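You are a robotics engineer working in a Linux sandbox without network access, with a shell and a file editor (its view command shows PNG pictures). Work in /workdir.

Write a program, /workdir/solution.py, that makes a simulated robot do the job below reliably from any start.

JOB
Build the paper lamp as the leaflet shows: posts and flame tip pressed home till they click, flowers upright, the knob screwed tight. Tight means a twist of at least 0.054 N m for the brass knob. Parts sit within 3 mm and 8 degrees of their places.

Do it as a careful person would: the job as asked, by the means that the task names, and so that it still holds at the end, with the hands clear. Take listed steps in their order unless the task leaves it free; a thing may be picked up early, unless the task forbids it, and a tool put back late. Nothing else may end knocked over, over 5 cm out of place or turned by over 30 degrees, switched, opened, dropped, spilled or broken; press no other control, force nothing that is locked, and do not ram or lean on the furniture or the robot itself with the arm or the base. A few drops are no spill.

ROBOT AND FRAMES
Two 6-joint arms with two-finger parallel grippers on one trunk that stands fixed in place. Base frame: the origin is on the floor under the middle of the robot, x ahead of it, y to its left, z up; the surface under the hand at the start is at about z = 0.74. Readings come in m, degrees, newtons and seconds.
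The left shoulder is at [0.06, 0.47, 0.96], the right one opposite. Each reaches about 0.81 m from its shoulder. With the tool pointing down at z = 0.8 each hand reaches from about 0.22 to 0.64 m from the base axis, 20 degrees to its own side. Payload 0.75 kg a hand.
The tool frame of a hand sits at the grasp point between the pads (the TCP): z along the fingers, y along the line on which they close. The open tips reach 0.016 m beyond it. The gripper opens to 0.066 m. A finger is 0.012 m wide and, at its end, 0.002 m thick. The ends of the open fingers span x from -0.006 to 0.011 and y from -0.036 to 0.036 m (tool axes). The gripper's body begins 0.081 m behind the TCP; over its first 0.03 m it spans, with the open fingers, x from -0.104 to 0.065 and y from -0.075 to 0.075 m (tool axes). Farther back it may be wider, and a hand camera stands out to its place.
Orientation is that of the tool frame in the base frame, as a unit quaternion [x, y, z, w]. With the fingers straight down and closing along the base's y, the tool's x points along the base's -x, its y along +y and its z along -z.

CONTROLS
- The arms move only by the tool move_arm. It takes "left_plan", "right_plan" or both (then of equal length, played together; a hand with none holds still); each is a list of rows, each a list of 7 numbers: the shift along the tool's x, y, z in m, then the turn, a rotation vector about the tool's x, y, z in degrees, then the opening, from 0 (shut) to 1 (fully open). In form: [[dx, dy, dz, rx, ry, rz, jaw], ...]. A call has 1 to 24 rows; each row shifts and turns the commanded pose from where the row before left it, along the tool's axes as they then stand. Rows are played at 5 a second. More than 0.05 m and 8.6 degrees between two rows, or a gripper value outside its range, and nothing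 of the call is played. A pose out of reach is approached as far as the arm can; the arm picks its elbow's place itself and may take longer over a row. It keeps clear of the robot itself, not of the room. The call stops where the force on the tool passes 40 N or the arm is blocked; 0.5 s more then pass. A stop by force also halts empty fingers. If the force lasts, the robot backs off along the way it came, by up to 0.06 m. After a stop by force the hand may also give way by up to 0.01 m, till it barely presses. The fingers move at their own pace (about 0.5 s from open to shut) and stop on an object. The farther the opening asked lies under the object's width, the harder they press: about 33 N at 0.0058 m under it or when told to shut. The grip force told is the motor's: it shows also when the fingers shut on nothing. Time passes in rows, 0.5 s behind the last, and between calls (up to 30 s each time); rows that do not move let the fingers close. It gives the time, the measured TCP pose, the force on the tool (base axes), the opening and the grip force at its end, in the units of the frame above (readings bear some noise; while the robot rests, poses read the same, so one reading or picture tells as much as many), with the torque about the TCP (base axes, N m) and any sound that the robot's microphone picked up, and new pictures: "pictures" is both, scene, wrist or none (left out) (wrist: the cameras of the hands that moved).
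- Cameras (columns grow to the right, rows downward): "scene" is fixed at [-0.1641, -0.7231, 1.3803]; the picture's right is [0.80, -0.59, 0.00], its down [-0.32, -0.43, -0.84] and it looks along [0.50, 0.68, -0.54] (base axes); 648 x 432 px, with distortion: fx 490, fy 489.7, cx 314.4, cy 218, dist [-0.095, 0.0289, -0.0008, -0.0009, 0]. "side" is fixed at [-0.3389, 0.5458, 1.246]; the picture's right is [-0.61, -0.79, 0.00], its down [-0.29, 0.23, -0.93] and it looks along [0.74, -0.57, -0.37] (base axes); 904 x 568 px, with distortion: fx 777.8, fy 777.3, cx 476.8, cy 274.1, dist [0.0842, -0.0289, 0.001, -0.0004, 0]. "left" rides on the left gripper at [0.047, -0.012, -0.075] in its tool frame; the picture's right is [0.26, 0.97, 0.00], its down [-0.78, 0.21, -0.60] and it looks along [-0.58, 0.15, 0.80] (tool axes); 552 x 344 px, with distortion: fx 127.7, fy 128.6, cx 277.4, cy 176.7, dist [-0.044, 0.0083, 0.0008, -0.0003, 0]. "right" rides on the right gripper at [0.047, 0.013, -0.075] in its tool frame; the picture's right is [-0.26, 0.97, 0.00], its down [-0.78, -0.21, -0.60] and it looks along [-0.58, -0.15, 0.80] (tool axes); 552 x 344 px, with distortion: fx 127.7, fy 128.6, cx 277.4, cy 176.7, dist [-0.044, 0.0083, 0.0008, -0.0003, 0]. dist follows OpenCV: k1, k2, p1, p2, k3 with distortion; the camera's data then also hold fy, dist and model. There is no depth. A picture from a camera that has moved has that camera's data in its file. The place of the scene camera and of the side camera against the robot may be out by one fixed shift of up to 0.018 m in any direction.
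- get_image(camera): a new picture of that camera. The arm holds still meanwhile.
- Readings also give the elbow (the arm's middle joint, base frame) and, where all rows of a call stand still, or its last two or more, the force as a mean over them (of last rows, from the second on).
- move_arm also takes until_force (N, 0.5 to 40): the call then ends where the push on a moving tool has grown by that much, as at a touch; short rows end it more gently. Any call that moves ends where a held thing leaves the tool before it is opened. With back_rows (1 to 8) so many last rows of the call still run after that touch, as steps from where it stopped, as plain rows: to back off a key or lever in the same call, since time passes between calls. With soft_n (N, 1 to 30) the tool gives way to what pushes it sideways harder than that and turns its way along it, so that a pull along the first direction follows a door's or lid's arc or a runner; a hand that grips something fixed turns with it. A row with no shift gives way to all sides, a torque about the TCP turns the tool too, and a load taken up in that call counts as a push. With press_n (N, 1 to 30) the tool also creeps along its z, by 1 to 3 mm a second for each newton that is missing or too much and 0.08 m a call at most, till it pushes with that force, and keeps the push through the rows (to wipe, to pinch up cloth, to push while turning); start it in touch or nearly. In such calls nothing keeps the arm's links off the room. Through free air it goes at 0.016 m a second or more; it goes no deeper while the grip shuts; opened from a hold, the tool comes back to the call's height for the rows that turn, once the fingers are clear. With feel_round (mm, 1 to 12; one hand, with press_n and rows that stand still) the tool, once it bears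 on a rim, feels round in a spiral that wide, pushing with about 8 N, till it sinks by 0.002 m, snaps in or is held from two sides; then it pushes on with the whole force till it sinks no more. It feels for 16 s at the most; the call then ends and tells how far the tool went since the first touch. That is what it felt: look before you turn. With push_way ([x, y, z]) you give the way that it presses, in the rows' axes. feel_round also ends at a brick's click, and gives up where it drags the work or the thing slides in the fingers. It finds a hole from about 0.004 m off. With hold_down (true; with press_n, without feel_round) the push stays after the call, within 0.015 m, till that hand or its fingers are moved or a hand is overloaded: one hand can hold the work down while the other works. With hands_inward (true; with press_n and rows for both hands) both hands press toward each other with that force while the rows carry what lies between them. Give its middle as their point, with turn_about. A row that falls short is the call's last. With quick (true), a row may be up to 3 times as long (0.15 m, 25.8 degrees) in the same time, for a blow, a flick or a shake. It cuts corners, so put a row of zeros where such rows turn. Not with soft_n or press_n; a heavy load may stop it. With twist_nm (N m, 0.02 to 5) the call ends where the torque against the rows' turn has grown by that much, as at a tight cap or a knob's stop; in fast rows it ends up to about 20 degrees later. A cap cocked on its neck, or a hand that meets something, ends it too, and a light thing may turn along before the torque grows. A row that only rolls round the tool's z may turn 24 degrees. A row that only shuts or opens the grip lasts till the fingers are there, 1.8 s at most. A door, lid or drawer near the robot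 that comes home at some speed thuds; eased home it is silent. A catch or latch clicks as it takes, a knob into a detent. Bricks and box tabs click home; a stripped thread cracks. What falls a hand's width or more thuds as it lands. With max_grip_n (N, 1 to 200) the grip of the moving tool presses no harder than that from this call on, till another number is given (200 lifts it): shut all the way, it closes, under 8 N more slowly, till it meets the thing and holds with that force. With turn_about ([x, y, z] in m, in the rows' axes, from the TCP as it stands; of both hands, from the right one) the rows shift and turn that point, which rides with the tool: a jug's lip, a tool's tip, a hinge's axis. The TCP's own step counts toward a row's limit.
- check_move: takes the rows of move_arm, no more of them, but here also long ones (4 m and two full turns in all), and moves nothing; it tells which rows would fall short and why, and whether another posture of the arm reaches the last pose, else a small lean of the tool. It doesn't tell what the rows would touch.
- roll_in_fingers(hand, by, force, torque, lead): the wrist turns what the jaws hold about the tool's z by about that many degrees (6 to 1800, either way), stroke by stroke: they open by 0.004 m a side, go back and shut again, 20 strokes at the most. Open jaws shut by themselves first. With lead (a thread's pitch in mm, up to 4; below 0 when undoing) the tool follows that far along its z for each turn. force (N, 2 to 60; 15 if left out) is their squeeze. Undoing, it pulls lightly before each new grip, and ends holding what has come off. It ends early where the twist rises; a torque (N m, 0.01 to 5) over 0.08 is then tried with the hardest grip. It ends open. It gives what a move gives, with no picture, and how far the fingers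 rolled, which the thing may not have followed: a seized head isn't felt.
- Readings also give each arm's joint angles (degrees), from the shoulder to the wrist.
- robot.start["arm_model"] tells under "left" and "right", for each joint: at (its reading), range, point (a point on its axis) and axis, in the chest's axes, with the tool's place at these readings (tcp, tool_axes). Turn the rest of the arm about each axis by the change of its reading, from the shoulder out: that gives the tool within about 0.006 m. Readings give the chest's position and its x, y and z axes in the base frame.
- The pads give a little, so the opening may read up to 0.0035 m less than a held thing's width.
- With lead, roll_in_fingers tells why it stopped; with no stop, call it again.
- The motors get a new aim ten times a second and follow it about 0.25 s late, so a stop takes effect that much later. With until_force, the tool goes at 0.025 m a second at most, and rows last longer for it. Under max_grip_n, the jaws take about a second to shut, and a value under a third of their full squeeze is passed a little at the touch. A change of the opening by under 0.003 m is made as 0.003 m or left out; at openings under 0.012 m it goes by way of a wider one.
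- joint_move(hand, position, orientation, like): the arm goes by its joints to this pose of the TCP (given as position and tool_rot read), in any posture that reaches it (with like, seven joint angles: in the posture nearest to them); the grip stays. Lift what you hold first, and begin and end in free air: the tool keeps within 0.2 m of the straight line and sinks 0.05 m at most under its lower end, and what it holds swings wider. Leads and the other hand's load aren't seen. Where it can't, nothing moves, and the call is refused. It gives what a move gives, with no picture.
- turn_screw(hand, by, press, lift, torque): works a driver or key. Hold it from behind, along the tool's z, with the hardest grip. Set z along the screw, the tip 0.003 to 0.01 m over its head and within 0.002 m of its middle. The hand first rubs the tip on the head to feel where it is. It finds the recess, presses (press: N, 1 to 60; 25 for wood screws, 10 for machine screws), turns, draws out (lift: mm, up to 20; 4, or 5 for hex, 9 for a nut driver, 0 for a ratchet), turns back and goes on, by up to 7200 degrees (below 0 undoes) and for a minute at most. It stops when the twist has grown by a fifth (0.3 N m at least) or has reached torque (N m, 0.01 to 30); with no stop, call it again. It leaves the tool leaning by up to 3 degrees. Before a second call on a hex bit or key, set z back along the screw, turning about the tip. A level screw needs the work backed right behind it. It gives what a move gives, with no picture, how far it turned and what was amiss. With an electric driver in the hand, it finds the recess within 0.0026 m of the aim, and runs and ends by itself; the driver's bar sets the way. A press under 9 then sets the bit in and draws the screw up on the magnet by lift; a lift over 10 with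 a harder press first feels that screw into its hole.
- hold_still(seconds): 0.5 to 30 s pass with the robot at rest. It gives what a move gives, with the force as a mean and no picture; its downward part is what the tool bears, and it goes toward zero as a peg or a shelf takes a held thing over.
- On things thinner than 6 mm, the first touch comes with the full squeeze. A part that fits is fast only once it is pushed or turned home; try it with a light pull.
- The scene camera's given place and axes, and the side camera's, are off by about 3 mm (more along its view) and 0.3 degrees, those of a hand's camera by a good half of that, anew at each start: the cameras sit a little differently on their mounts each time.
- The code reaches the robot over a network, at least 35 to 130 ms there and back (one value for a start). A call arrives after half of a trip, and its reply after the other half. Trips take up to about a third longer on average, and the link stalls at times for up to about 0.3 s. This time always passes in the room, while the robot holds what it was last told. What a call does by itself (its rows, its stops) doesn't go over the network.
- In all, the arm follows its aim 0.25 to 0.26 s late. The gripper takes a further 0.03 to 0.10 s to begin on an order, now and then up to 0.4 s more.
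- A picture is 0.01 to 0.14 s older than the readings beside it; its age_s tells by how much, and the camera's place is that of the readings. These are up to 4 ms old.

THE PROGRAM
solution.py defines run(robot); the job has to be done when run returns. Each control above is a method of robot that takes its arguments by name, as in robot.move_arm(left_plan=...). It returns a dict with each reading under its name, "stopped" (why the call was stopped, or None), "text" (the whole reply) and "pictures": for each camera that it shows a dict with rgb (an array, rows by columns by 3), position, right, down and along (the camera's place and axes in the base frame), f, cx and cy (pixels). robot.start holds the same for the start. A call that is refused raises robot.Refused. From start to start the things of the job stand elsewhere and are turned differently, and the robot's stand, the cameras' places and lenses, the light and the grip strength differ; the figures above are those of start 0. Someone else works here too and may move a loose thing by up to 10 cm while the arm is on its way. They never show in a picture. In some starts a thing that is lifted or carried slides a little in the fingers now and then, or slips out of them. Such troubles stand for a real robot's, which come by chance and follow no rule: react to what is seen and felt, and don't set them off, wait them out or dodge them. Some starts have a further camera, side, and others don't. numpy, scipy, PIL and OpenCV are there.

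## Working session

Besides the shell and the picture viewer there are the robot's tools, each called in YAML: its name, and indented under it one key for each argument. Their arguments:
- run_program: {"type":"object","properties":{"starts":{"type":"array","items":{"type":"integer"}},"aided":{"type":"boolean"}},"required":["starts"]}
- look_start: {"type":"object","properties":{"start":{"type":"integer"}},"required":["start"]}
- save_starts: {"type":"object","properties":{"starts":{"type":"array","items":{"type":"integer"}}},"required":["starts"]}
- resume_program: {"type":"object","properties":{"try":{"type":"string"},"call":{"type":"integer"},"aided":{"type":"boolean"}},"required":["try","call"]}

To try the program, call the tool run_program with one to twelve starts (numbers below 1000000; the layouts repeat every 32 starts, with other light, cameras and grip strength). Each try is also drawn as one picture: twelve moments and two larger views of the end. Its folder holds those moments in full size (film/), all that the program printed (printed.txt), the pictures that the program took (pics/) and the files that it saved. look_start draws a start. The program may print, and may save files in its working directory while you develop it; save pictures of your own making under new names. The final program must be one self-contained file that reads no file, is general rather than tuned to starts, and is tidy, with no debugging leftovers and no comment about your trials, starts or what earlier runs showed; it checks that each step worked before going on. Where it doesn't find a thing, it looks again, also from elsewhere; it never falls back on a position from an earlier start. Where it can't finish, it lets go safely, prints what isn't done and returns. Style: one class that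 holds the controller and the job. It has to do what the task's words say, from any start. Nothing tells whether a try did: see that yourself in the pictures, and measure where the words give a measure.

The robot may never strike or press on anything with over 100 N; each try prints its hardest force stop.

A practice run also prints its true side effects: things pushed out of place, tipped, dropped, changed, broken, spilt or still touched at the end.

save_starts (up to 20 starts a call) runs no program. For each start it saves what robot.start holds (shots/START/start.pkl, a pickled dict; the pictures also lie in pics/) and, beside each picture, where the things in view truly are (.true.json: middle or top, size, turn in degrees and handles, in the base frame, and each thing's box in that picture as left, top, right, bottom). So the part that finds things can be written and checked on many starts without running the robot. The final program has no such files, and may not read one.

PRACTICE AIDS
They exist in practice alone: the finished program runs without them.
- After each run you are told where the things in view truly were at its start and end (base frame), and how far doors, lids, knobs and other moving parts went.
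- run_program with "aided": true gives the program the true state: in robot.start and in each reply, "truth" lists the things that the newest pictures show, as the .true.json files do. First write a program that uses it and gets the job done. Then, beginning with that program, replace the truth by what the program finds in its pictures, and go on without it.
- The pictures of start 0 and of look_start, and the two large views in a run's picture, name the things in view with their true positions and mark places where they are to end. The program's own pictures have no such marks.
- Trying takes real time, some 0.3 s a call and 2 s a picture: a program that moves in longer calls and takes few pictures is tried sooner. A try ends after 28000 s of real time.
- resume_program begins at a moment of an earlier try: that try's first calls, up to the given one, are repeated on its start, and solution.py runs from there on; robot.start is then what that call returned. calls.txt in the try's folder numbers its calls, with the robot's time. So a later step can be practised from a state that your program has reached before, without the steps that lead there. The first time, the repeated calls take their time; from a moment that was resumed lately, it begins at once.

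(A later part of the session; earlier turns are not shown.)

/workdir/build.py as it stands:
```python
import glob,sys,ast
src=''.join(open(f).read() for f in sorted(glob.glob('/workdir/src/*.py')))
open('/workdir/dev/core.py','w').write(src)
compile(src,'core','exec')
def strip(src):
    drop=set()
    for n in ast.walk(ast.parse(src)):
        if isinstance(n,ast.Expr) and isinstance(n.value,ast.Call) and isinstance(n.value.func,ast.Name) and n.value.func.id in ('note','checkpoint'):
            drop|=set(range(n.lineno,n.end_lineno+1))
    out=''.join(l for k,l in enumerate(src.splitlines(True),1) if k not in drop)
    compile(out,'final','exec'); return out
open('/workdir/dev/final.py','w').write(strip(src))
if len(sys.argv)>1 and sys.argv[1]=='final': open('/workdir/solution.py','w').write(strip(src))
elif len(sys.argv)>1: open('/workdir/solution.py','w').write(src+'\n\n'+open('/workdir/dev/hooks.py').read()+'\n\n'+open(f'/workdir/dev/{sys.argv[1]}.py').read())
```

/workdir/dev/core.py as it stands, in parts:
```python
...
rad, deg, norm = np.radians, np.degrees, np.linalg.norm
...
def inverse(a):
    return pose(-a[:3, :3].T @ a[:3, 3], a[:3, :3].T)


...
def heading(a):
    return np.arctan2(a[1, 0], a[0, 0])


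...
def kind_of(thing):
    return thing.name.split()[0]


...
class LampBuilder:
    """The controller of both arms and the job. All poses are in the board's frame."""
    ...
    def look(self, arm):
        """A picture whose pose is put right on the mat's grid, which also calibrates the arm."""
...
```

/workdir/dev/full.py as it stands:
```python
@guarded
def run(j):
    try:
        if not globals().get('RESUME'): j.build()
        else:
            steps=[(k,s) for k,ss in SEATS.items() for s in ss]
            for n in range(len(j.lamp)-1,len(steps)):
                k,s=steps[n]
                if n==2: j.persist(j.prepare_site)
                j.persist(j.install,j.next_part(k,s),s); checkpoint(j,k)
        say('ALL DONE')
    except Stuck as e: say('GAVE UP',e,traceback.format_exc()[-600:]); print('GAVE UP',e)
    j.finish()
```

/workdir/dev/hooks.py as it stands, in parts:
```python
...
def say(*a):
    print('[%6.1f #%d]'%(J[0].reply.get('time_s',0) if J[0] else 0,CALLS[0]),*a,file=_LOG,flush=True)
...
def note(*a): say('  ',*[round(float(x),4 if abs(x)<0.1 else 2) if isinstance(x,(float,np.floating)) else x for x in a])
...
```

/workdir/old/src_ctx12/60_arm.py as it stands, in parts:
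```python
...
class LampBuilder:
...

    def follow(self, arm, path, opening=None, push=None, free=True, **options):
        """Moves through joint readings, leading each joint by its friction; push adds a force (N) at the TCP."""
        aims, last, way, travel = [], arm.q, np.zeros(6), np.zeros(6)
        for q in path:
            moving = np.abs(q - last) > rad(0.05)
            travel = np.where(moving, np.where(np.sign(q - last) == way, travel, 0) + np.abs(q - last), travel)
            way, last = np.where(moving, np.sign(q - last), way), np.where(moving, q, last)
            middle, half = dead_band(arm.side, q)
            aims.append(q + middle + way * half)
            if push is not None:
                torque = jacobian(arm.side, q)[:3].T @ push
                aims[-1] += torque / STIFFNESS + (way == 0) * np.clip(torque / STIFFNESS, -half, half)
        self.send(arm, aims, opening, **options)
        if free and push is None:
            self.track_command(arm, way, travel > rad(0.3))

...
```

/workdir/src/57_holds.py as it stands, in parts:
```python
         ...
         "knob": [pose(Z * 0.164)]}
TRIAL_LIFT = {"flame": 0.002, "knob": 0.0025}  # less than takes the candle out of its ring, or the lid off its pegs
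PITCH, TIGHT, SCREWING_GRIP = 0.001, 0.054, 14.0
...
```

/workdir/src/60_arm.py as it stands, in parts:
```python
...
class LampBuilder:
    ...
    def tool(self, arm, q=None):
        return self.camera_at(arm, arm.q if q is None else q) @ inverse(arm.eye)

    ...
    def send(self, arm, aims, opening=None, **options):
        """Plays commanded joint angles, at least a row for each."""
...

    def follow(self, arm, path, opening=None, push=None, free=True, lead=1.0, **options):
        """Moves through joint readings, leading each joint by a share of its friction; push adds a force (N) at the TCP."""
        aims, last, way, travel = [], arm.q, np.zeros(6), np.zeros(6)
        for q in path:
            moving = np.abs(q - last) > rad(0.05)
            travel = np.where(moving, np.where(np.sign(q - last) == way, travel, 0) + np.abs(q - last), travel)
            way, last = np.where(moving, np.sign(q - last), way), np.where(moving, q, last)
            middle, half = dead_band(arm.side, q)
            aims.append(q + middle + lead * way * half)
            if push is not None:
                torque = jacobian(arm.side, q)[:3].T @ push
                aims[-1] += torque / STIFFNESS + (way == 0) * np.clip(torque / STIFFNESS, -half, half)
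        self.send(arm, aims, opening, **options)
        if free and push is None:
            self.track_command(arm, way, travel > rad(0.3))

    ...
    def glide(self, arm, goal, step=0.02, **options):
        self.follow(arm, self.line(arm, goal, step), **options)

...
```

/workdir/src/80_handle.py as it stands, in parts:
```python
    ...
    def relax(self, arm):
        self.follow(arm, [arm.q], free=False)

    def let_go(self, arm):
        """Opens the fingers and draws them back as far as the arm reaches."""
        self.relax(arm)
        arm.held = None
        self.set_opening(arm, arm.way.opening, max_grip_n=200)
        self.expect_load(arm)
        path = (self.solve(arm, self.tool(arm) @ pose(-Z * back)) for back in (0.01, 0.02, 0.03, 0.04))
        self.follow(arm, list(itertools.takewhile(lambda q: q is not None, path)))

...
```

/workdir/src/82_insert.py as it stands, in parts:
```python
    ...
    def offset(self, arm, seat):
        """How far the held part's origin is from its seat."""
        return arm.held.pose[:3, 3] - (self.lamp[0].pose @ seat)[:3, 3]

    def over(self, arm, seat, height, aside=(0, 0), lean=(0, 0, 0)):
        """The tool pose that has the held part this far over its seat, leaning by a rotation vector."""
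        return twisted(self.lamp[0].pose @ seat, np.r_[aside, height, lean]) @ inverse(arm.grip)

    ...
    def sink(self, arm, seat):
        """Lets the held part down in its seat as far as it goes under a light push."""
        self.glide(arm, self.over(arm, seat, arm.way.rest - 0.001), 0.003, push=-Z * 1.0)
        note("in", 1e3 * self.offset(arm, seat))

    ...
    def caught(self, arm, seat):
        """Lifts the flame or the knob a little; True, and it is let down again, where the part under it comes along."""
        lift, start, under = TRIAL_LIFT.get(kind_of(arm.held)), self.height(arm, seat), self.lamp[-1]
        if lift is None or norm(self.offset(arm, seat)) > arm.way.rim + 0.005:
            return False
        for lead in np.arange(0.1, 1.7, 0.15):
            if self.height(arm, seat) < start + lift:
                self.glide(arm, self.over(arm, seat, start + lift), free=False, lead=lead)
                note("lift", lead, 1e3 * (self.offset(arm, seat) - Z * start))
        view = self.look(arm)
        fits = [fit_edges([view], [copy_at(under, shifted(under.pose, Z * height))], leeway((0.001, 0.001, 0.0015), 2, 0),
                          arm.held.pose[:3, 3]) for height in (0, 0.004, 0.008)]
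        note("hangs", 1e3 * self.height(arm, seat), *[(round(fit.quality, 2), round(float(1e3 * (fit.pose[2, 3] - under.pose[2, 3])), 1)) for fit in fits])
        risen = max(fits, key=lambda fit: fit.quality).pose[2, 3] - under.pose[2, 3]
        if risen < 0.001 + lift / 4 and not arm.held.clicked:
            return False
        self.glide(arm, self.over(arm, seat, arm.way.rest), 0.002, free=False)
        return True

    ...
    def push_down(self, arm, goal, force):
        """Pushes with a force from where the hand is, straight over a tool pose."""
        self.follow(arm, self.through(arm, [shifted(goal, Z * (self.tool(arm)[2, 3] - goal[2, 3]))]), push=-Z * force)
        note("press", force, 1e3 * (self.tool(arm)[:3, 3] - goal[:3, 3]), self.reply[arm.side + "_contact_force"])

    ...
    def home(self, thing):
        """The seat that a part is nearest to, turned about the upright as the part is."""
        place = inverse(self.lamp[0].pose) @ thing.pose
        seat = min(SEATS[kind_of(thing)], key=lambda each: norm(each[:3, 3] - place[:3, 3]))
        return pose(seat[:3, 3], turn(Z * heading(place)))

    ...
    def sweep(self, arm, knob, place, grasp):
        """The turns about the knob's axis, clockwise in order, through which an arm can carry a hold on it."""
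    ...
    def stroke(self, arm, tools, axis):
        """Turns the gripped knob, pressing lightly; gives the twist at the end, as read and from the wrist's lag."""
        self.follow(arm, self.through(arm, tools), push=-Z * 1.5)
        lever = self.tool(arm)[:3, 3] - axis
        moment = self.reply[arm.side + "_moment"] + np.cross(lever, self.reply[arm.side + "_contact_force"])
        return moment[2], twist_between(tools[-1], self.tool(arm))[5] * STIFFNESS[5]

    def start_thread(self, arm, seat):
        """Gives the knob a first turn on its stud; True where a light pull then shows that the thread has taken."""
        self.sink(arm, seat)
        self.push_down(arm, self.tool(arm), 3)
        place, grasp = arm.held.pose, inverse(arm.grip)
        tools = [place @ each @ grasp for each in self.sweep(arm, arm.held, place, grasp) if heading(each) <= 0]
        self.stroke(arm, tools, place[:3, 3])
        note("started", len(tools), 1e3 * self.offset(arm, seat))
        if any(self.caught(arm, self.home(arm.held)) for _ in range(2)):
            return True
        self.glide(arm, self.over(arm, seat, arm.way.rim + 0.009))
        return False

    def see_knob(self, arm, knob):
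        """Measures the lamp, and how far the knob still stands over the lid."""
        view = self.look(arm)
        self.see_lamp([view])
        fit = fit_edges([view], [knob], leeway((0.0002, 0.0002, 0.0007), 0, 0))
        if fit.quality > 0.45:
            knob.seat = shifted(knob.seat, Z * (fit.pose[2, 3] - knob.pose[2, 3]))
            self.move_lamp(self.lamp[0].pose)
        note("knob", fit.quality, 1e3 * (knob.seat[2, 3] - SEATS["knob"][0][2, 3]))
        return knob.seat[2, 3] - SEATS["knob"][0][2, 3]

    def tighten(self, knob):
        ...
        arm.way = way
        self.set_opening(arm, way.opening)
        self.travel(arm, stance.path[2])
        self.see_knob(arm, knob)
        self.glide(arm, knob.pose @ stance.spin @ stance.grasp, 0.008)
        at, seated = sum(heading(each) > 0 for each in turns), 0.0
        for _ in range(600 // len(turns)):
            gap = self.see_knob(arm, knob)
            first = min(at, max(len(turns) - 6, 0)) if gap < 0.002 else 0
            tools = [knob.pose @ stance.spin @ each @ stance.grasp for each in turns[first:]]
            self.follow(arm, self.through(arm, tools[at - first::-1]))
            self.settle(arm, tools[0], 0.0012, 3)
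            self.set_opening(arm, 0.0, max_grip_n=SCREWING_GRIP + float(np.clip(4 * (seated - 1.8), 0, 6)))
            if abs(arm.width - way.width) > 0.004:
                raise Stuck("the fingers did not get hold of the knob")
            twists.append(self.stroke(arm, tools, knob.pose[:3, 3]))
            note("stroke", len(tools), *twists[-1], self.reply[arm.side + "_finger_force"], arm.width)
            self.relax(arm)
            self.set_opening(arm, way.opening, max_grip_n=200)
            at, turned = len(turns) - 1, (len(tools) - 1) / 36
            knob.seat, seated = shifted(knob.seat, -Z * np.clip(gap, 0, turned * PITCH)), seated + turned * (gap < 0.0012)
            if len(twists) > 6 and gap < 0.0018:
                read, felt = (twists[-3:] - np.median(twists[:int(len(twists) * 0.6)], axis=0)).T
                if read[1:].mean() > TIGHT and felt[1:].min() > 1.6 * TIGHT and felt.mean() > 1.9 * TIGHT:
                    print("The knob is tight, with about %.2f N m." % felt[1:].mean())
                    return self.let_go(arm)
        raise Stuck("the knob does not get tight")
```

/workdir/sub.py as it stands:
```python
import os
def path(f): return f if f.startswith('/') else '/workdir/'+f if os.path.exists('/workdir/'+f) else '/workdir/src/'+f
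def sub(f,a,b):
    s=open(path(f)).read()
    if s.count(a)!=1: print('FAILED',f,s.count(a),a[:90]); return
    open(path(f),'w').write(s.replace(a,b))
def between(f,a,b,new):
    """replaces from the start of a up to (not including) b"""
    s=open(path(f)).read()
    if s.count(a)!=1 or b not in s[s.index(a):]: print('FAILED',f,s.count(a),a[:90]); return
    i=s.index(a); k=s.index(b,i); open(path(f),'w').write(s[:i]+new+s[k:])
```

```bash
cd /workdir && cat > /tmp/p.py <<'EOF'
from sub import *
sub('60_arm.py','''    def follow(self, arm, path, opening=None, push=None, free=True, lead=1.0, **options):
        """Moves through joint readings, leading each joint by a share of its friction; push adds a force (N) at the TCP."""''',
'''    def follow(self, arm, path, opening=None, push=None, free=True, **options):
        """Moves through joint readings, leading each joint by its friction; push adds a force (N) at the TCP."""''')
sub('60_arm.py','''            aims.append(q + middle + lead * way * half)
''','''            aims.append(q + middle + way * half)
''')
between('82_insert.py','        lift, start, under = TRIAL_LIFT','        view = self.look(arm)\n        fits','''        lift, under = TRIAL_LIFT.get(kind_of(arm.held)), self.lamp[-1]
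        if lift is None or norm(self.offset(arm, seat)) > arm.way.rim + 0.005:
            return False
        self.inch_up(arm, lift)
''')
sub('80_handle.py','''    def let_go(self, arm):''','''    def inch_up(self, arm, height):
        """Raises the hand by a few millimetres, by the shoulder alone, whose friction is overcome in small steps."""
        goal = self.tool(arm)[2, 3] + height
        self.relax(arm)
        for _ in range(25):
            note("inch", 1e3 * (self.tool(arm)[2, 3] - goal + height))
            if self.tool(arm)[2, 3] > goal:
                return
            self.send(arm, [arm.aim - rad([0, 0.13, 0, 0, 0, 0])])

    def let_go(self, arm):''')
between('82_insert.py','    def start_thread(self, arm, seat):','    def see_knob','''    def start_thread(self, arm, seat):
        """Turns the knob back and then forward on its stud; True where a light pull shows that the thread has taken."""
        self.sink(arm, seat)
        self.push_down(arm, self.tool(arm), 3)
        place, grasp = arm.held.pose, inverse(arm.grip)
        turns = self.sweep(arm, arm.held, place, grasp)
        at = sum(heading(each) > 0 for each in turns)
        turns = turns[at::-1] + turns[:max(at, 3) + 1]
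        self.stroke(arm, [place @ each @ grasp for each in turns + turns[-1:] * 2], place[:3, 3])
        note("started", at, len(turns), 1e3 * self.offset(arm, seat))
        if self.caught(arm, self.home(arm.held)):
            return True
        self.glide(arm, self.over(arm, seat, arm.way.rim + 0.009))
        return False

''')
sub('82_insert.py','if gap < 0.002 else 0','if gap < 0.0025 else 0')
sub('82_insert.py','''            if len(twists) > 6 and gap < 0.0018:
                read, felt = (twists[-3:] - np.median(twists[:int(len(twists) * 0.6)], axis=0)).T
                if read[1:].mean() > TIGHT and felt[1:].min() > 1.6 * TIGHT and felt.mean() > 1.9 * TIGHT:
''','''            if len(twists) > 6 and gap < 0.003:
                read, felt = (twists[-3:] - np.median(twists[:int(len(twists) * 0.6)], axis=0)).T
                least = TIGHT * max(1, gap / 0.0016)
                if read[1:].mean() > least and felt[1:].min() > 1.6 * least and felt.mean() > 1.9 * least:
''')
sub('57_holds.py','"knob": 0.0025}','"knob": 0.003}')
EOF
PYTHONPATH=/workdir python3 /tmp/p.py && python3 build.py full; grep -n "def caught" -A18 src/82_insert.py; grep -n "def heading" -A4 src/*.py
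```

```text
132:    def caught(self, arm, seat):
133-        """Lifts the flame or the knob a little; True, and it is let down again, where the part under it comes along."""
134-        lift, under = TRIAL_LIFT.get(kind_of(arm.held)), self.lamp[-1]
135-        if lift is None or norm(self.offset(arm, seat)) > arm.way.rim + 0.005:
136-            return False
137-        self.inch_up(arm, lift)
138-        view = self.look(arm)
139-        fits = [fit_edges([view], [copy_at(under, shifted(under.pose, Z * height))], leeway((0.001, 0.001, 0.0015), 2, 0),
140-                          arm.held.pose[:3, 3]) for height in (0, 0.004, 0.008)]
141-        note("hangs", 1e3 * self.height(arm, seat), *[(round(fit.quality, 2), round(float(1e3 * (fit.pose[2, 3] - under.pose[2, 3])), 1)) for fit in fits])
142-        risen = max(fits, key=lambda fit: fit.quality).pose[2, 3] - under.pose[2, 3]
143-        if risen < 0.001 + lift / 4 and not arm.held.clicked:
144-            return False
145-        self.glide(arm, self.over(arm, seat, arm.way.rest), 0.002, free=False)
146-        return True
147-
148-    def pane_over(self, arm, seat, corner, tilt, swing=0.0):
149-        """The tool pose that has a pane's near lower corner this far from its groove's mouth, the far one tilted up."""
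150-        place = pose(PANE_CORNERS[0] + corner + Z * HANDLING["pane"].rim, turn(Z * rad(swing)) @ turn(-Y * rad(tilt)))
src/20_geom.py:49:def heading(a):
src/20_geom.py-50-    return np.arctan2(a[1, 0], a[0, 0])
src/20_geom.py-51-
src/20_geom.py-52-
src/20_geom.py-53-def tool_pose(position, azimuth=0.0, tilt=0.0):
```

```bash
cd /workdir && cat > /tmp/p.py <<'EOF'
from sub import *
sub('82_insert.py','        if self.caught(arm, self.home(arm.held)):\n','        if any(self.caught(arm, self.home(arm.held)) for _ in range(2)):\n')
EOF
PYTHONPATH=/workdir python3 /tmp/p.py; cat > dev/lidoff.py <<'EOF'
_st=LampBuilder.start_thread
def start_thread(s,arm,seat):
    ok=_st(s,arm,seat)
    r=np.random.default_rng(int(abs(sum(s.robot.start['left_position']))*1e4))
    if ok and r.random()<0.5:
        say('INJECT lid off'); print('INJECT lid off'); h=s.home(arm.held); a=r.uniform(0,6.3); d=0.004*np.array([np.cos(a),np.sin(a)])
        s.glide(arm,s.over(arm,h,0.021),0.003,free=False); s.glide(arm,s.over(arm,h,0.021,d),0.003,free=False); s.glide(arm,s.over(arm,h,0.014,d),0.003,free=False)
    return ok
LampBuilder.start_thread=start_thread
EOF
cat dev/full.py >> dev/lidoff.py; python3 build.py lidoff
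```

```text
(no output)
```

run_program:
  starts: [264,276,282,283,266,261]

```text
start 264: the program ran to its end; ended at 1284 s after 1058 calls; force stops 0; side effects: none; picture: runs/047_start264/film.png
truly, at the start (base frame, m): battery candle middle [0.391, 0.033, 0.773], turned -105.0 degrees; paper pane middle [0.485, 0.035, 0.815], turned 0.0 degrees; paper pane middle [0.485, 0.083, 0.815], turned 0.0 degrees; paper pane middle [0.485, 0.131, 0.815], turned 0.0 degrees; paper pane middle [0.485, 0.179, 0.815], turned 0.0 degrees; lattice lid middle [0.378, -0.471, 0.758], turned 62.0 degrees; flame tip middle [0.323, -0.152, 0.757], turned 127.0 degrees; grooved post middle [0.345, -0.289, 0.766], turned -144.0 degrees; grooved post middle [0.393, -0.289, 0.766], turned -144.0 degrees; grooved post middle [0.441, -0.289, 0.766], turned -144.0 degrees; grooved post middle [0.489, -0.289, 0.766], turned -144.0 degrees; brass knob middle [0.302, 0.22, 0.751], turned -104.0 degrees; bunch of keys middle [0.356, 0.513, 0.743], turned -29.0 degrees; wind-up radio crank middle [0.5, 0.424, 0.839], turned to -0.0 degrees (shut 0.0, open 360.0); wind-up radio middle [0.5, 0.457, 0.782], turned -91.0 degrees; lamp base middle [0.47, -0.1, 0.762], turned -90.0 degrees
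truly, at the end (base frame, m): battery candle middle [0.468, -0.103, 0.795], turned -125.0 degrees; paper pane middle [0.467, -0.053, 0.835], turned -180.0 degrees; paper pane middle [0.518, -0.102, 0.835], turned -90.0 degrees; paper pane middle [0.468, -0.153, 0.835], turned -179.0 degrees; paper pane middle [0.418, -0.103, 0.835], turned -90.0 degrees; lattice lid middle [0.468, -0.102, 0.912], turned 180.0 degrees; flame tip middle [0.468, -0.103, 0.829], turned 155.0 degrees; grooved post middle [0.418, -0.153, 0.834], turned 3.0 degrees; grooved post middle [0.517, -0.052, 0.834], turned 2.0 degrees; grooved post middle [0.417, -0.053, 0.834], turned 3.0 degrees; grooved post middle [0.518, -0.152, 0.834], turned 93.0 degrees; brass knob middle [0.468, -0.102, 0.924], turned -167.0 degrees; wind-up radio crank middle [0.5, 0.424, 0.839], turned to -0.0 degrees (shut 0.0, open 360.0); bunch of keys middle [0.356, 0.513, 0.743], turned -29.0 degrees; wind-up radio mode switch middle [0.465, 0.436, 0.771], slid to 0.0 (shut 0.0, open 0.016); wind-up radio middle [0.5, 0.457, 0.782], turned -91.0 degrees
truly, parts that move: wind-up radio crank turns from 0 (shut) to 360 (open) degrees: -0 at the start, -0 to -0 on the way, -0 at the end; wind-up radio mode switch slides from 0 (shut) to 16 (open) mm: 0 at the start, 0 to 0 on the way, 0 at the end; right pencil drawer slides from 0 (shut) to 300 (open) mm: 0 at the start, 0 to 0 on the way, 0 at the end; spares drawer slides from 0 (shut) to 95 (open) mm: 0 at the start, 0 to 0 on the way, 0 at the end; calculator plus button slides from 0 (shut) to 2 (open) mm: -0 at the start, -0 to -0 on the way, -0 at the end; calculator equals button slides from 0 (shut) to 2 (open) mm: -0 at the start, -0 to -0 on the way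, -0 at the end; calculator zero button slides from 0 (shut) to 2 (open) mm: -0 at the start, -0 to -0 on the way, -0 at the end; left pencil drawer slides from 0 (shut) to 300 (open) mm: 0 at the start, 0 to 0 on the way, 0 at the end
Trouble: the left arm stopped: stopped in row 1 (left hand): the held thing left the tool; the commanded pose is now the measured one.
INJECT lid off
The knob is tight, with about 0.23 N m.

start 276: the program ran to its end; ended at 1319 s after 1046 calls; force stops 0; side effects: none; picture: runs/047_start276/film.png
truly, at the start (base frame, m): battery candle middle [0.399, 0.301, 0.773], turned -95.0 degrees; paper pane middle [0.535, 0.135, 0.815], turned 0.0 degrees; paper pane middle [0.535, 0.183, 0.815], turned 0.0 degrees; paper pane middle [0.535, 0.231, 0.815], turned 0.0 degrees; paper pane middle [0.535, 0.279, 0.815], turned 0.0 degrees; lattice lid middle [0.431, -0.423, 0.758], turned -83.0 degrees; flame tip middle [0.345, 0.239, 0.749], turned -109.0 degrees; grooved post middle [0.395, -0.189, 0.766], turned -143.0 degrees; grooved post middle [0.443, -0.189, 0.766], turned -143.0 degrees; grooved post middle [0.491, -0.189, 0.766], turned -143.0 degrees; grooved post middle [0.539, -0.189, 0.766], turned -143.0 degrees; brass knob middle [0.522, 0.35, 0.759], turned 66.0 degrees; lamp base middle [0.52, 0.0, 0.762], turned -90.0 degrees; grey craft board middle [0.485, 0.0, 0.758], turned -90.0 degrees; wind-up radio crank middle [0.563, 0.538, 0.839], turned to -0.0 degrees (shut 0.0, open 360.0); calculator clear button middle [0.641, 0.191, 0.756], slid to -0.0 (shut 0.0, open 0.002)
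truly, at the end (base frame, m): battery candle middle [0.45, -0.011, 0.795], turned -21.0 degrees; paper pane middle [0.46, 0.039, 0.835], turned -11.0 degrees; paper pane middle [0.5, -0.02, 0.835], turned -101.0 degrees; paper pane middle [0.441, -0.06, 0.835], turned 169.0 degrees; paper pane middle [0.402, -0.001, 0.835], turned -101.0 degrees; lattice lid middle [0.451, -0.011, 0.912], turned -102.0 degrees; flame tip middle [0.45, -0.011, 0.83], turned -175.0 degrees; grooved post middle [0.392, -0.05, 0.834], turned -9.0 degrees; grooved post middle [0.509, 0.029, 0.834], turned 80.0 degrees; grooved post middle [0.49, -0.069, 0.834], turned 80.0 degrees; grooved post middle [0.411, 0.048, 0.834], turned -9.0 degrees; brass knob middle [0.451, -0.011, 0.924], turned 34.0 degrees; washers drawer middle [0.481, -0.704, 1.083], slid to 0.0 (shut 0.0, open 0.095); spares drawer middle [0.481, -0.704, 1.024], slid to 0.0 (shut 0.0, open 0.095); cells drawer middle [0.481, -0.704, 1.142], slid to -0.0 (shut 0.0, open 0.095); wind-up radio crank middle [0.563, 0.538, 0.839], turned to -0.0 degrees (shut 0.0, open 360.0)
truly, parts that move: wind-up radio crank turns from 0 (shut) to 360 (open) degrees: -0 at the start, -0 to -0 on the way, -0 at the end; calculator clear button slides from 0 (shut) to 2 (open) mm: -0 at the start, -0 to -0 on the way, -0 at the end; right pencil drawer slides from 0 (shut) to 300 (open) mm: 0 at the start, 0 to 0 on the way, 0 at the end; calculator plus button slides from 0 (shut) to 2 (open) mm: -0 at the start, -0 to -0 on the way, -0 at the end; spares drawer slides from 0 (shut) to 95 (open) mm: 0 at the start, 0 to 0 on the way, 0 at the end; washers drawer slides from 0 (shut) to 95 (open) mm: 0 at the start, 0 to 0 on the way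, 0 at the end; cells drawer slides from 0 (shut) to 95 (open) mm: -0 at the start, -0 to -0 on the way, -0 at the end; calculator zero button slides from 0 (shut) to 2 (open) mm: -0 at the start, -0 to -0 on the way, -0 at the end
INJECT lid off
The knob is tight, with about 0.16 N m.

start 282: the program ran to its end; ended at 1250 s after 1020 calls; force stops 0; side effects: none; picture: runs/047_start282/film.png
truly, at the start (base frame, m): battery candle middle [0.444, -0.005, 0.773], turned -174.0 degrees; paper pane middle [0.585, 0.185, 0.815], turned 0.0 degrees; paper pane middle [0.585, 0.233, 0.815], turned 0.0 degrees; paper pane middle [0.585, 0.281, 0.815], turned 0.0 degrees; paper pane middle [0.585, 0.329, 0.815], turned 0.0 degrees; lattice lid middle [0.492, -0.313, 0.758], turned -179.0 degrees; flame tip middle [0.587, 0.395, 0.757], turned -175.0 degrees; grooved post middle [0.445, -0.139, 0.766], turned -141.0 degrees; grooved post middle [0.493, -0.139, 0.766], turned -141.0 degrees; grooved post middle [0.541, -0.139, 0.766], turned -141.0 degrees; grooved post middle [0.589, -0.139, 0.766], turned -141.0 degrees; brass knob middle [0.469, 0.072, 0.759], turned -71.0 degrees; lamp base middle [0.57, 0.05, 0.762], turned -90.0 degrees; grey craft board middle [0.535, 0.05, 0.758], turned -90.0 degrees; calculator clear button middle [0.691, 0.241, 0.756], slid to -0.0 (shut 0.0, open 0.002); calculator zero button middle [0.691, 0.214, 0.756], slid to -0.0 (shut 0.0, open 0.002)
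truly, at the end (base frame, m): battery candle middle [0.478, 0.021, 0.795], turned -132.0 degrees; paper pane middle [0.479, 0.071, 0.835], turned 0.0 degrees; paper pane middle [0.529, 0.02, 0.835], turned -90.0 degrees; paper pane middle [0.478, -0.029, 0.835], turned 179.0 degrees; paper pane middle [0.429, 0.021, 0.835], turned -91.0 degrees; lattice lid middle [0.479, 0.021, 0.912], turned 179.0 degrees; flame tip middle [0.478, 0.021, 0.83], turned -134.0 degrees; grooved post middle [0.428, -0.029, 0.834], turned 2.0 degrees; grooved post middle [0.529, 0.071, 0.834], turned 179.0 degrees; grooved post middle [0.528, -0.029, 0.834], turned 90.0 degrees; grooved post middle [0.429, 0.071, 0.834], turned 89.0 degrees; brass knob middle [0.479, 0.021, 0.924], turned -92.0 degrees; washers drawer middle [0.531, -0.654, 1.083], slid to 0.0 (shut 0.0, open 0.095); spares drawer middle [0.531, -0.654, 1.024], slid to 0.0 (shut 0.0, open 0.095); cells drawer middle [0.531, -0.654, 1.142], slid to -0.0 (shut 0.0, open 0.095)
truly, parts that move: calculator clear button slides from 0 (shut) to 2 (open) mm: -0 at the start, -0 to -0 on the way, -0 at the end; calculator zero button slides from 0 (shut) to 2 (open) mm: -0 at the start, -0 to -0 on the way, -0 at the end; right pencil drawer slides from 0 (shut) to 300 (open) mm: 0 at the start, 0 to 0 on the way, 0 at the end; top desk drawer slides from 0 (shut) to 364 (open) mm: 0 at the start, 0 to 0 on the way, 0 at the end; spares drawer slides from 0 (shut) to 95 (open) mm: 0 at the start, 0 to 0 on the way, 0 at the end; calculator plus button slides from 0 (shut) to 2 (open) mm: -0 at the start, -0 to -0 on the way, -0 at the end; washers drawer slides from 0 (shut) to 95 (open) mm: 0 at the start, 0 to 0 on the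 way, 0 at the end; cells drawer slides from 0 (shut) to 95 (open) mm: -0 at the start, -0 to -0 on the way, -0 at the end
The knob is tight, with about 0.18 N m.

start 283: the program ran to its end; ended at 1501 s after 1210 calls; force stops 0; side effects: none; picture: runs/047_start283/film.png
truly, at the start (base frame, m): battery candle middle [0.48, 0.131, 0.773], turned -35.0 degrees; paper pane middle [0.585, 0.085, 0.815], turned 0.0 degrees; paper pane middle [0.585, 0.133, 0.815], turned 0.0 degrees; paper pane middle [0.585, 0.181, 0.815], turned 0.0 degrees; paper pane middle [0.585, 0.229, 0.815], turned 0.0 degrees; lattice lid middle [0.475, -0.483, 0.758], turned 98.0 degrees; flame tip middle [0.422, 0.095, 0.757], turned 174.0 degrees; grooved post middle [0.445, -0.239, 0.766], turned -146.0 degrees; grooved post middle [0.493, -0.239, 0.766], turned -146.0 degrees; grooved post middle [0.541, -0.239, 0.766], turned -146.0 degrees; grooved post middle [0.589, -0.239, 0.766], turned -146.0 degrees; brass knob middle [0.614, 0.31, 0.759], turned -140.0 degrees; grey craft board middle [0.535, -0.05, 0.758], turned -90.0 degrees; lamp base middle [0.57, -0.05, 0.762], turned -90.0 degrees
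truly, at the end (base frame, m): battery candle middle [0.486, -0.097, 0.795], turned -61.0 degrees; paper pane middle [0.507, -0.052, 0.835], turned -25.0 degrees; paper pane middle [0.532, -0.118, 0.835], turned -115.0 degrees; paper pane middle [0.465, -0.142, 0.835], turned 155.0 degrees; paper pane middle [0.442, -0.076, 0.835], turned -115.0 degrees; lattice lid middle [0.487, -0.097, 0.912], turned 64.0 degrees; flame tip middle [0.486, -0.097, 0.83], turned -144.0 degrees; grooved post middle [0.42, -0.121, 0.834], turned -23.0 degrees; grooved post middle [0.553, -0.073, 0.834], turned 67.0 degrees; grooved post middle [0.511, -0.163, 0.834], turned 67.0 degrees; grooved post middle [0.462, -0.03, 0.834], turned -23.0 degrees; brass knob middle [0.487, -0.097, 0.924], turned -66.0 degrees; bunch of keys middle [0.505, 0.522, 0.743], turned 24.0 degrees; washers drawer middle [0.531, -0.754, 1.083], slid to 0.0 (shut 0.0, open 0.095); spares drawer middle [0.531, -0.754, 1.024], slid to 0.0 (shut 0.0, open 0.095); wind-up radio crank middle [0.618, 0.493, 0.839], turned to -0.0 degrees (shut 0.0, open 360.0)
truly, parts that move: wind-up radio crank turns from 0 (shut) to 360 (open) degrees: -0 at the start, -0 to -0 on the way, -0 at the end; top desk drawer slides from 0 (shut) to 364 (open) mm: 0 at the start, 0 to 0 on the way, 0 at the end; spares drawer slides from 0 (shut) to 95 (open) mm: 0 at the start, 0 to 0 on the way, 0 at the end; calculator plus button slides from 0 (shut) to 2 (open) mm: -0 at the start, -0 to -0 on the way, -0 at the end; calculator equals button slides from 0 (shut) to 2 (open) mm: -0 at the start, -0 to -0 on the way, -0 at the end; washers drawer slides from 0 (shut) to 95 (open) mm: 0 at the start, 0 to 0 on the way, 0 at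 the end; calculator clear button slides from 0 (shut) to 2 (open) mm: -0 at the start, -0 to -0 on the way, -0 at the end; calculator zero button slides from 0 (shut) to 2 (open) mm: -0 at the start, -0 to -0 on the way, -0 at the end
Trouble: the post 3 does not sit in its place.
INJECT lid off
Trouble: the lid is not where it was.
The knob is tight, with about 0.16 N m.

start 266: the program ran to its end; ended at 1348 s after 1120 calls; force stops 0; side effects: none; picture: runs/047_start266/film.png
truly, at the start (base frame, m): battery candle middle [0.394, 0.108, 0.769], turned -147.0 degrees; paper pane middle [0.585, 0.035, 0.815], turned 0.0 degrees; paper pane middle [0.585, 0.083, 0.815], turned 0.0 degrees; paper pane middle [0.585, 0.131, 0.815], turned 0.0 degrees; paper pane middle [0.585, 0.179, 0.815], turned 0.0 degrees; lattice lid middle [0.571, -0.532, 0.758], turned -38.0 degrees; flame tip middle [0.494, 0.129, 0.757], turned 71.0 degrees; grooved post middle [0.445, -0.289, 0.766], turned -147.0 degrees; grooved post middle [0.493, -0.289, 0.766], turned -147.0 degrees; grooved post middle [0.541, -0.289, 0.766], turned -147.0 degrees; grooved post middle [0.589, -0.289, 0.766], turned -147.0 degrees; brass knob middle [0.453, 0.222, 0.759], turned -174.0 degrees; lamp base middle [0.57, -0.1, 0.762], turned -90.0 degrees; grey craft board middle [0.535, -0.1, 0.758], turned -90.0 degrees; bunch of keys middle [0.494, 0.514, 0.743], turned 2.0 degrees
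truly, at the end (base frame, m): battery candle middle [0.477, -0.134, 0.795], turned 172.0 degrees; paper pane middle [0.478, -0.084, 0.835], turned 179.0 degrees; paper pane middle [0.528, -0.135, 0.835], turned -91.0 degrees; paper pane middle [0.477, -0.185, 0.835], turned 179.0 degrees; paper pane middle [0.428, -0.134, 0.835], turned -91.0 degrees; lattice lid middle [0.477, -0.134, 0.912], turned -92.0 degrees; flame tip middle [0.477, -0.134, 0.83], turned -166.0 degrees; grooved post middle [0.427, -0.184, 0.834], turned 91.0 degrees; grooved post middle [0.528, -0.085, 0.834], turned 91.0 degrees; grooved post middle [0.527, -0.185, 0.834], turned 92.0 degrees; grooved post middle [0.428, -0.084, 0.834], turned 1.0 degrees; brass knob middle [0.477, -0.134, 0.924], turned 146.0 degrees; bunch of keys middle [0.494, 0.514, 0.743], turned 2.0 degrees; wind-up radio crank middle [0.608, 0.403, 0.839], turned to -0.0 degrees (shut 0.0, open 360.0); wind-up radio mode switch middle [0.572, 0.406, 0.771], slid to 0.0 (shut 0.0, open 0.016)
truly, parts that move: wind-up radio crank turns from 0 (shut) to 360 (open) degrees: -0 at the start, -0 to -0 on the way, -0 at the end; right pencil drawer slides from 0 (shut) to 300 (open) mm: 0 at the start, 0 to 0 on the way, 0 at the end; spares drawer slides from 0 (shut) to 95 (open) mm: 0 at the start, 0 to 0 on the way, 0 at the end; calculator plus button slides from 0 (shut) to 2 (open) mm: -0 at the start, -0 to -0 on the way, -0 at the end; wind-up radio mode switch slides from 0 (shut) to 16 (open) mm: 0 at the start, 0 to 0 on the way, 0 at the end; calculator clear button slides from 0 (shut) to 2 (open) mm: -0 at the start, -0 to -0 on the way, -0 at the end; calculator zero button slides from 0 (shut) to 2 (open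) mm: -0 at the start, -0 to -0 on the way, -0 at the end; left pencil drawer slides from 0 (shut) to 300 (open) mm: 0 at the start, 0 to 0 on the way, 0 at the end
INJECT lid off
The knob is tight, with about 0.16 N m.

start 261: the program ran to its end; ended at 1328 s after 1048 calls; force stops 0; side effects: none; picture: runs/047_start261/film.png
truly, at the start (base frame, m): battery candle middle [0.324, 0.023, 0.773], turned 165.0 degrees; paper pane middle [0.485, 0.035, 0.815], turned 0.0 degrees; paper pane middle [0.485, 0.083, 0.815], turned 0.0 degrees; paper pane middle [0.485, 0.131, 0.815], turned 0.0 degrees; paper pane middle [0.485, 0.179, 0.815], turned 0.0 degrees; lattice lid middle [0.388, -0.534, 0.758], turned -116.0 degrees; flame tip middle [0.322, 0.236, 0.757], turned -139.0 degrees; grooved post middle [0.345, -0.289, 0.766], turned -138.0 degrees; grooved post middle [0.393, -0.289, 0.766], turned -138.0 degrees; grooved post middle [0.441, -0.289, 0.766], turned -138.0 degrees; grooved post middle [0.489, -0.289, 0.766], turned -138.0 degrees; brass knob middle [0.379, 0.148, 0.759], turned -45.0 degrees; lamp base middle [0.47, -0.1, 0.762], turned -90.0 degrees; grey craft board middle [0.435, -0.1, 0.758], turned -90.0 degrees; calculator clear button middle [0.591, 0.091, 0.756], slid to -0.0 (shut 0.0, open 0.002); calculator zero button middle [0.591, 0.064, 0.756], slid to -0.0 (shut 0.0, open 0.002)
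truly, at the end (base frame, m): battery candle middle [0.461, -0.089, 0.795], turned 80.0 degrees; paper pane middle [0.447, -0.041, 0.835], turned -164.0 degrees; paper pane middle [0.509, -0.076, 0.835], turned -75.0 degrees; paper pane middle [0.474, -0.138, 0.835], turned -164.0 degrees; paper pane middle [0.413, -0.103, 0.835], turned -74.0 degrees; lattice lid middle [0.461, -0.089, 0.912], turned -165.0 degrees; flame tip middle [0.461, -0.089, 0.83], turned 179.0 degrees; grooved post middle [0.426, -0.151, 0.834], turned 106.0 degrees; grooved post middle [0.496, -0.028, 0.834], turned 107.0 degrees; grooved post middle [0.523, -0.124, 0.834], turned 105.0 degrees; grooved post middle [0.399, -0.055, 0.834], turned 16.0 degrees; brass knob middle [0.461, -0.089, 0.924], turned -151.0 degrees; washers drawer middle [0.431, -0.804, 1.083], slid to 0.0 (shut 0.0, open 0.095); spares drawer middle [0.431, -0.804, 1.024], slid to 0.0 (shut 0.0, open 0.095); cells drawer middle [0.431, -0.804, 1.142], slid to -0.0 (shut 0.0, open 0.095)
truly, parts that move: calculator clear button slides from 0 (shut) to 2 (open) mm: -0 at the start, -0 to -0 on the way, -0 at the end; calculator zero button slides from 0 (shut) to 2 (open) mm: -0 at the start, -0 to -0 on the way, -0 at the end; calculator plus button slides from 0 (shut) to 2 (open) mm: -0 at the start, -0 to -0 on the way, -0 at the end; cash box right dial turns from 0 (shut) to 324 (open) degrees: 0 at the start, 0 to 0 on the way, 0 at the end; spares drawer slides from 0 (shut) to 95 (open) mm: 0 at the start, 0 to 0 on the way, 0 at the end; calculator equals button slides from 0 (shut) to 2 (open) mm: -0 at the start, -0 to -0 on the way, -0 at the end; washers drawer slides from 0 (shut) to 95 (open) mm: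 0 at the start, 0 to 0 on the way, 0 at the end; wind-up radio crank turns from 0 (shut) to 360 (open) degrees: -0 at the start, -0 to -0 on the way, -0 at the end
The knob is tight, with about 0.13 N m.
```

```bash
cd /workdir && ls && ls runs | tail -12 && wc -l src/*.py && cat build.py
```

```text
build.py
dev
lg.sh
log.txt
mont.py
old
pics
rng.sh
runs
shots
solution.py
src
start0
sub.py
summ.py
046_start226
046_start229
046_start234
046_start239
046_start244
046_start26
047_start261
047_start264
047_start266
047_start276
047_start282
047_start283
    52 src/10_head.py
   123 src/20_geom.py
   149 src/30_camera.py
   253 src/40_shape.py
    81 src/50_parts.py
   175 src/55_find.py
    52 src/57_holds.py
   295 src/60_arm.py
   117 src/70_see.py
   378 src/80_handle.py
   453 src/82_insert.py
   214 src/85_job.py
    11 src/90_run.py
  2353 total
import glob,sys,ast
src=''.join(open(f).read() for f in sorted(glob.glob('/workdir/src/*.py')))
open('/workdir/dev/core.py','w').write(src)
compile(src,'core','exec')
def strip(src):
    drop=set()
    for n in ast.walk(ast.parse(src)):
        if isinstance(n,ast.Expr) and isinstance(n.value,ast.Call) and isinstance(n.value.func,ast.Name) and n.value.func.id in ('note','checkpoint'):
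            drop|=set(range(n.lineno,n.end_lineno+1))
    out=''.join(l for k,l in enumerate(src.splitlines(True),1) if k not in drop)
    compile(out,'final','exec'); return out
open('/workdir/dev/final.py','w').write(strip(src))
if len(sys.argv)>1 and sys.argv[1]=='final': open('/workdir/solution.py','w').write(strip(src))
elif len(sys.argv)>1: open('/workdir/solution.py','w').write(src+'\n\n'+open('/workdir/dev/hooks.py').read()+'\n\n'+open(f'/workdir/dev/{sys.argv[1]}.py').read())
```

```bash
cd /workdir && for d in runs/047_*; do echo == $d; grep -n -i -E "inch|hangs|started|tight" $d/log.txt | cut -c1-200 | head -30; cat $d/printed.txt | tail -5; done
```

```text
== runs/047_start261
581:[ 883.7 #713]    started 4 10 [ 4.23  5.39  6.65]
582:[ 884.5 #714]    inch 0.0229
583:[ 885.3 #715]    inch 0.22
584:[ 886.1 #716]    inch 0.13
585:[ 886.9 #717]    inch 0.0411
586:[ 887.9 #718]    inch 0.43
587:[ 888.6 #719]    inch 0.7
588:[ 889.5 #720]    inch 0.43
589:[ 890.3 #721]    inch 0.22
590:[ 891.1 #722]    inch 2.39
591:[ 891.9 #723]    inch 2.39
592:[ 892.7 #724]    inch 2.79
593:[ 893.6 #725]    inch 3.88
595:[ 893.6 #726]    hangs 10.19 (0.4, 0.6) (0.37, 3.6) (0.32, 5.8)
596:[ 894.7 #727]    inch -0.16
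597:[ 895.5 #728]    inch -0.66
598:[ 896.3 #729]    inch -0.86
599:[ 897.1 #730]    inch -0.56
600:[ 897.9 #731]    inch -0.47
601:[ 898.7 #732]    inch -0.56
602:[ 899.5 #733]    inch -0.16
603:[ 900.4 #734]    inch 0.43
604:[ 901.2 #735]    inch 0.0379
605:[ 902.0 #736]    inch 0.0316
606:[ 902.8 #737]    inch -0.27
607:[ 903.6 #738]    inch 1.52
608:[ 904.4 #739]    inch 4.58
610:[ 904.4 #740]    hangs 14.68 (0.44, 5.1) (0.45, 5.1) (0.36, 7.8)
The knob is tight, with about 0.13 N m.
== runs/047_start264
555:[ 831.7 #690]    started 4 10 [-0.13 -0.02  6.53]
556:[ 832.5 #691]    inch -0.0637
557:[ 833.3 #692]    inch -0.036
558:[ 834.0 #693]    inch -0.0635
559:[ 834.8 #694]    inch -0.18
560:[ 835.6 #695]    inch -0.21
561:[ 836.4 #696]    inch -0.21
562:[ 837.1 #697]    inch -0.21
563:[ 838.0 #698]    inch 0.94
564:[ 838.8 #699]    inch 1.45
565:[ 839.5 #700]    inch 1.21
566:[ 840.3 #701]    inch 1.52
567:[ 841.1 #702]    inch 1.94
568:[ 841.9 #703]    inch 2.22
569:[ 842.6 #704]    inch 7.28
571:[ 842.6 #705]    hangs 13.91 (0.6, 6.6) (0.84, 8.5) (0.84, 8.5)
Trouble: the left arm stopped: stopped in row 1 (left hand): the held thing left the tool; the commanded pose is now the measured one.
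INJECT lid off
The knob is tight, with about 0.23 N m.
== runs/047_start266
579:[ 893.1 #745]    started 4 10 [-2.98  0.60  8.26]
580:[ 893.9 #746]    inch -0.0009
581:[ 894.6 #747]    inch -0.0009
582:[ 895.4 #748]    inch -0.0
583:[ 896.1 #749]    inch 0.0099
584:[ 896.9 #750]    inch 0.0221
585:[ 897.6 #751]    inch 0.0221
586:[ 898.4 #752]    inch -0.0922
587:[ 899.2 #753]    inch -0.0883
588:[ 899.9 #754]    inch 0.0991
589:[ 900.7 #755]    inch 0.21
590:[ 901.4 #756]    inch 0.21
591:[ 902.2 #757]    inch 1.7
592:[ 903.0 #758]    inch 5.53
594:[ 903.0 #759]    hangs 13.57 (0.61, 5.8) (0.53, 5.2) (0.68, 6.5)
INJECT lid off
The knob is tight, with about 0.16 N m.
== runs/047_start276
76:[ 125.6 #96]    inch 0.0132
77:[ 126.4 #97]    inch 0.0098
78:[ 127.2 #98]    inch 0.0199
79:[ 128.0 #99]    inch -0.0964
80:[ 128.8 #100]    inch -0.0988
81:[ 129.7 #101]    inch -0.0988
82:[ 130.5 #102]    inch -0.0978
83:[ 131.3 #103]    inch -0.0982
84:[ 132.1 #104]    inch 2.52
86:[ 132.1 #105]    hangs 11.15 (0.93, 0.4) (0.93, 0.5) (0.7, 6.8)
94:[ 138.2 #112]    inch -0.0081
95:[ 139.0 #113]    inch 0.0024
96:[ 139.8 #114]    inch -0.0958
97:[ 140.6 #115]    inch -0.0962
98:[ 141.4 #116]    inch 0.0006
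99:[ 142.2 #117]    inch -0.0958
100:[ 143.0 #118]    inch -0.0896
101:[ 143.8 #119]    inch -0.0951
102:[ 144.7 #120]    inch 1.41
103:[ 145.5 #121]    inch 3.39
105:[ 145.5 #122]    hangs 11.48 (0.92, 0.4) (0.93, 0.6) (0.7, 6.9)
610:[ 848.7 #703]    started 2 7 [ 4.21  6.16  6.95]
611:[ 849.5 #704]    inch -0.27
612:[ 850.4 #705]    inch -0.28
613:[ 851.2 #706]    inch -0.18
614:[ 852.0 #707]    inch -0.18
615:[ 852.8 #708]    inch -0.29
616:[ 853.6 #709]    inch -0.29
617:[ 854.4 #710]    inch -0.2
618:[ 855.2 #711]    inch -0.12
INJECT lid off
The knob is tight, with about 0.16 N m.
== runs/047_start282
575:[ 861.4 #713]    started 4 10 [ 1.00  1.89  6.13]
576:[ 862.2 #714]    inch -0.0002
577:[ 862.9 #715]    inch -0.0002
578:[ 863.7 #716]    inch -0.0002
579:[ 864.5 #717]    inch 0.32
580:[ 865.2 #718]    inch 0.32
581:[ 866.0 #719]    inch 0.32
582:[ 866.8 #720]    inch 0.24
583:[ 867.6 #721]    inch 0.43
584:[ 868.3 #722]    inch 0.53
585:[ 869.1 #723]    inch 1.82
586:[ 869.9 #724]    inch 2.41
587:[ 870.6 #725]    inch 2.82
588:[ 871.4 #726]    inch 3.41
590:[ 871.4 #727]    hangs 9.77 (0.57, 2.8) (0.56, 2.9) (0.56, 3.0)
The knob is tight, with about 0.18 N m.
== runs/047_start283
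683:[1028.3 #843]    started 4 10 [-1.68 -0.18  7.31]
684:[1029.1 #844]    inch -0.0014
685:[1030.0 #845]    inch -0.0014
686:[1030.8 #846]    inch -0.0014
687:[1031.6 #847]    inch 0.0023
688:[1032.4 #848]    inch 0.0888
689:[1033.2 #849]    inch 0.0888
690:[1034.0 #850]    inch -0.0029
691:[1034.8 #851]    inch 0.0008
692:[1035.6 #852]    inch 0.29
693:[1036.4 #853]    inch 1.48
694:[1037.2 #854]    inch 1.89
695:[1038.0 #855]    inch 1.91
696:[1038.8 #856]    inch 5.29
698:[1038.8 #857]    hangs 14.36 (0.56, 3.9) (0.8, 7.2) (0.79, 7.4)
Trouble: the post 3 does not sit in its place.
INJECT lid off
Trouble: the lid is not where it was.
The knob is tight, with about 0.16 N m.
```

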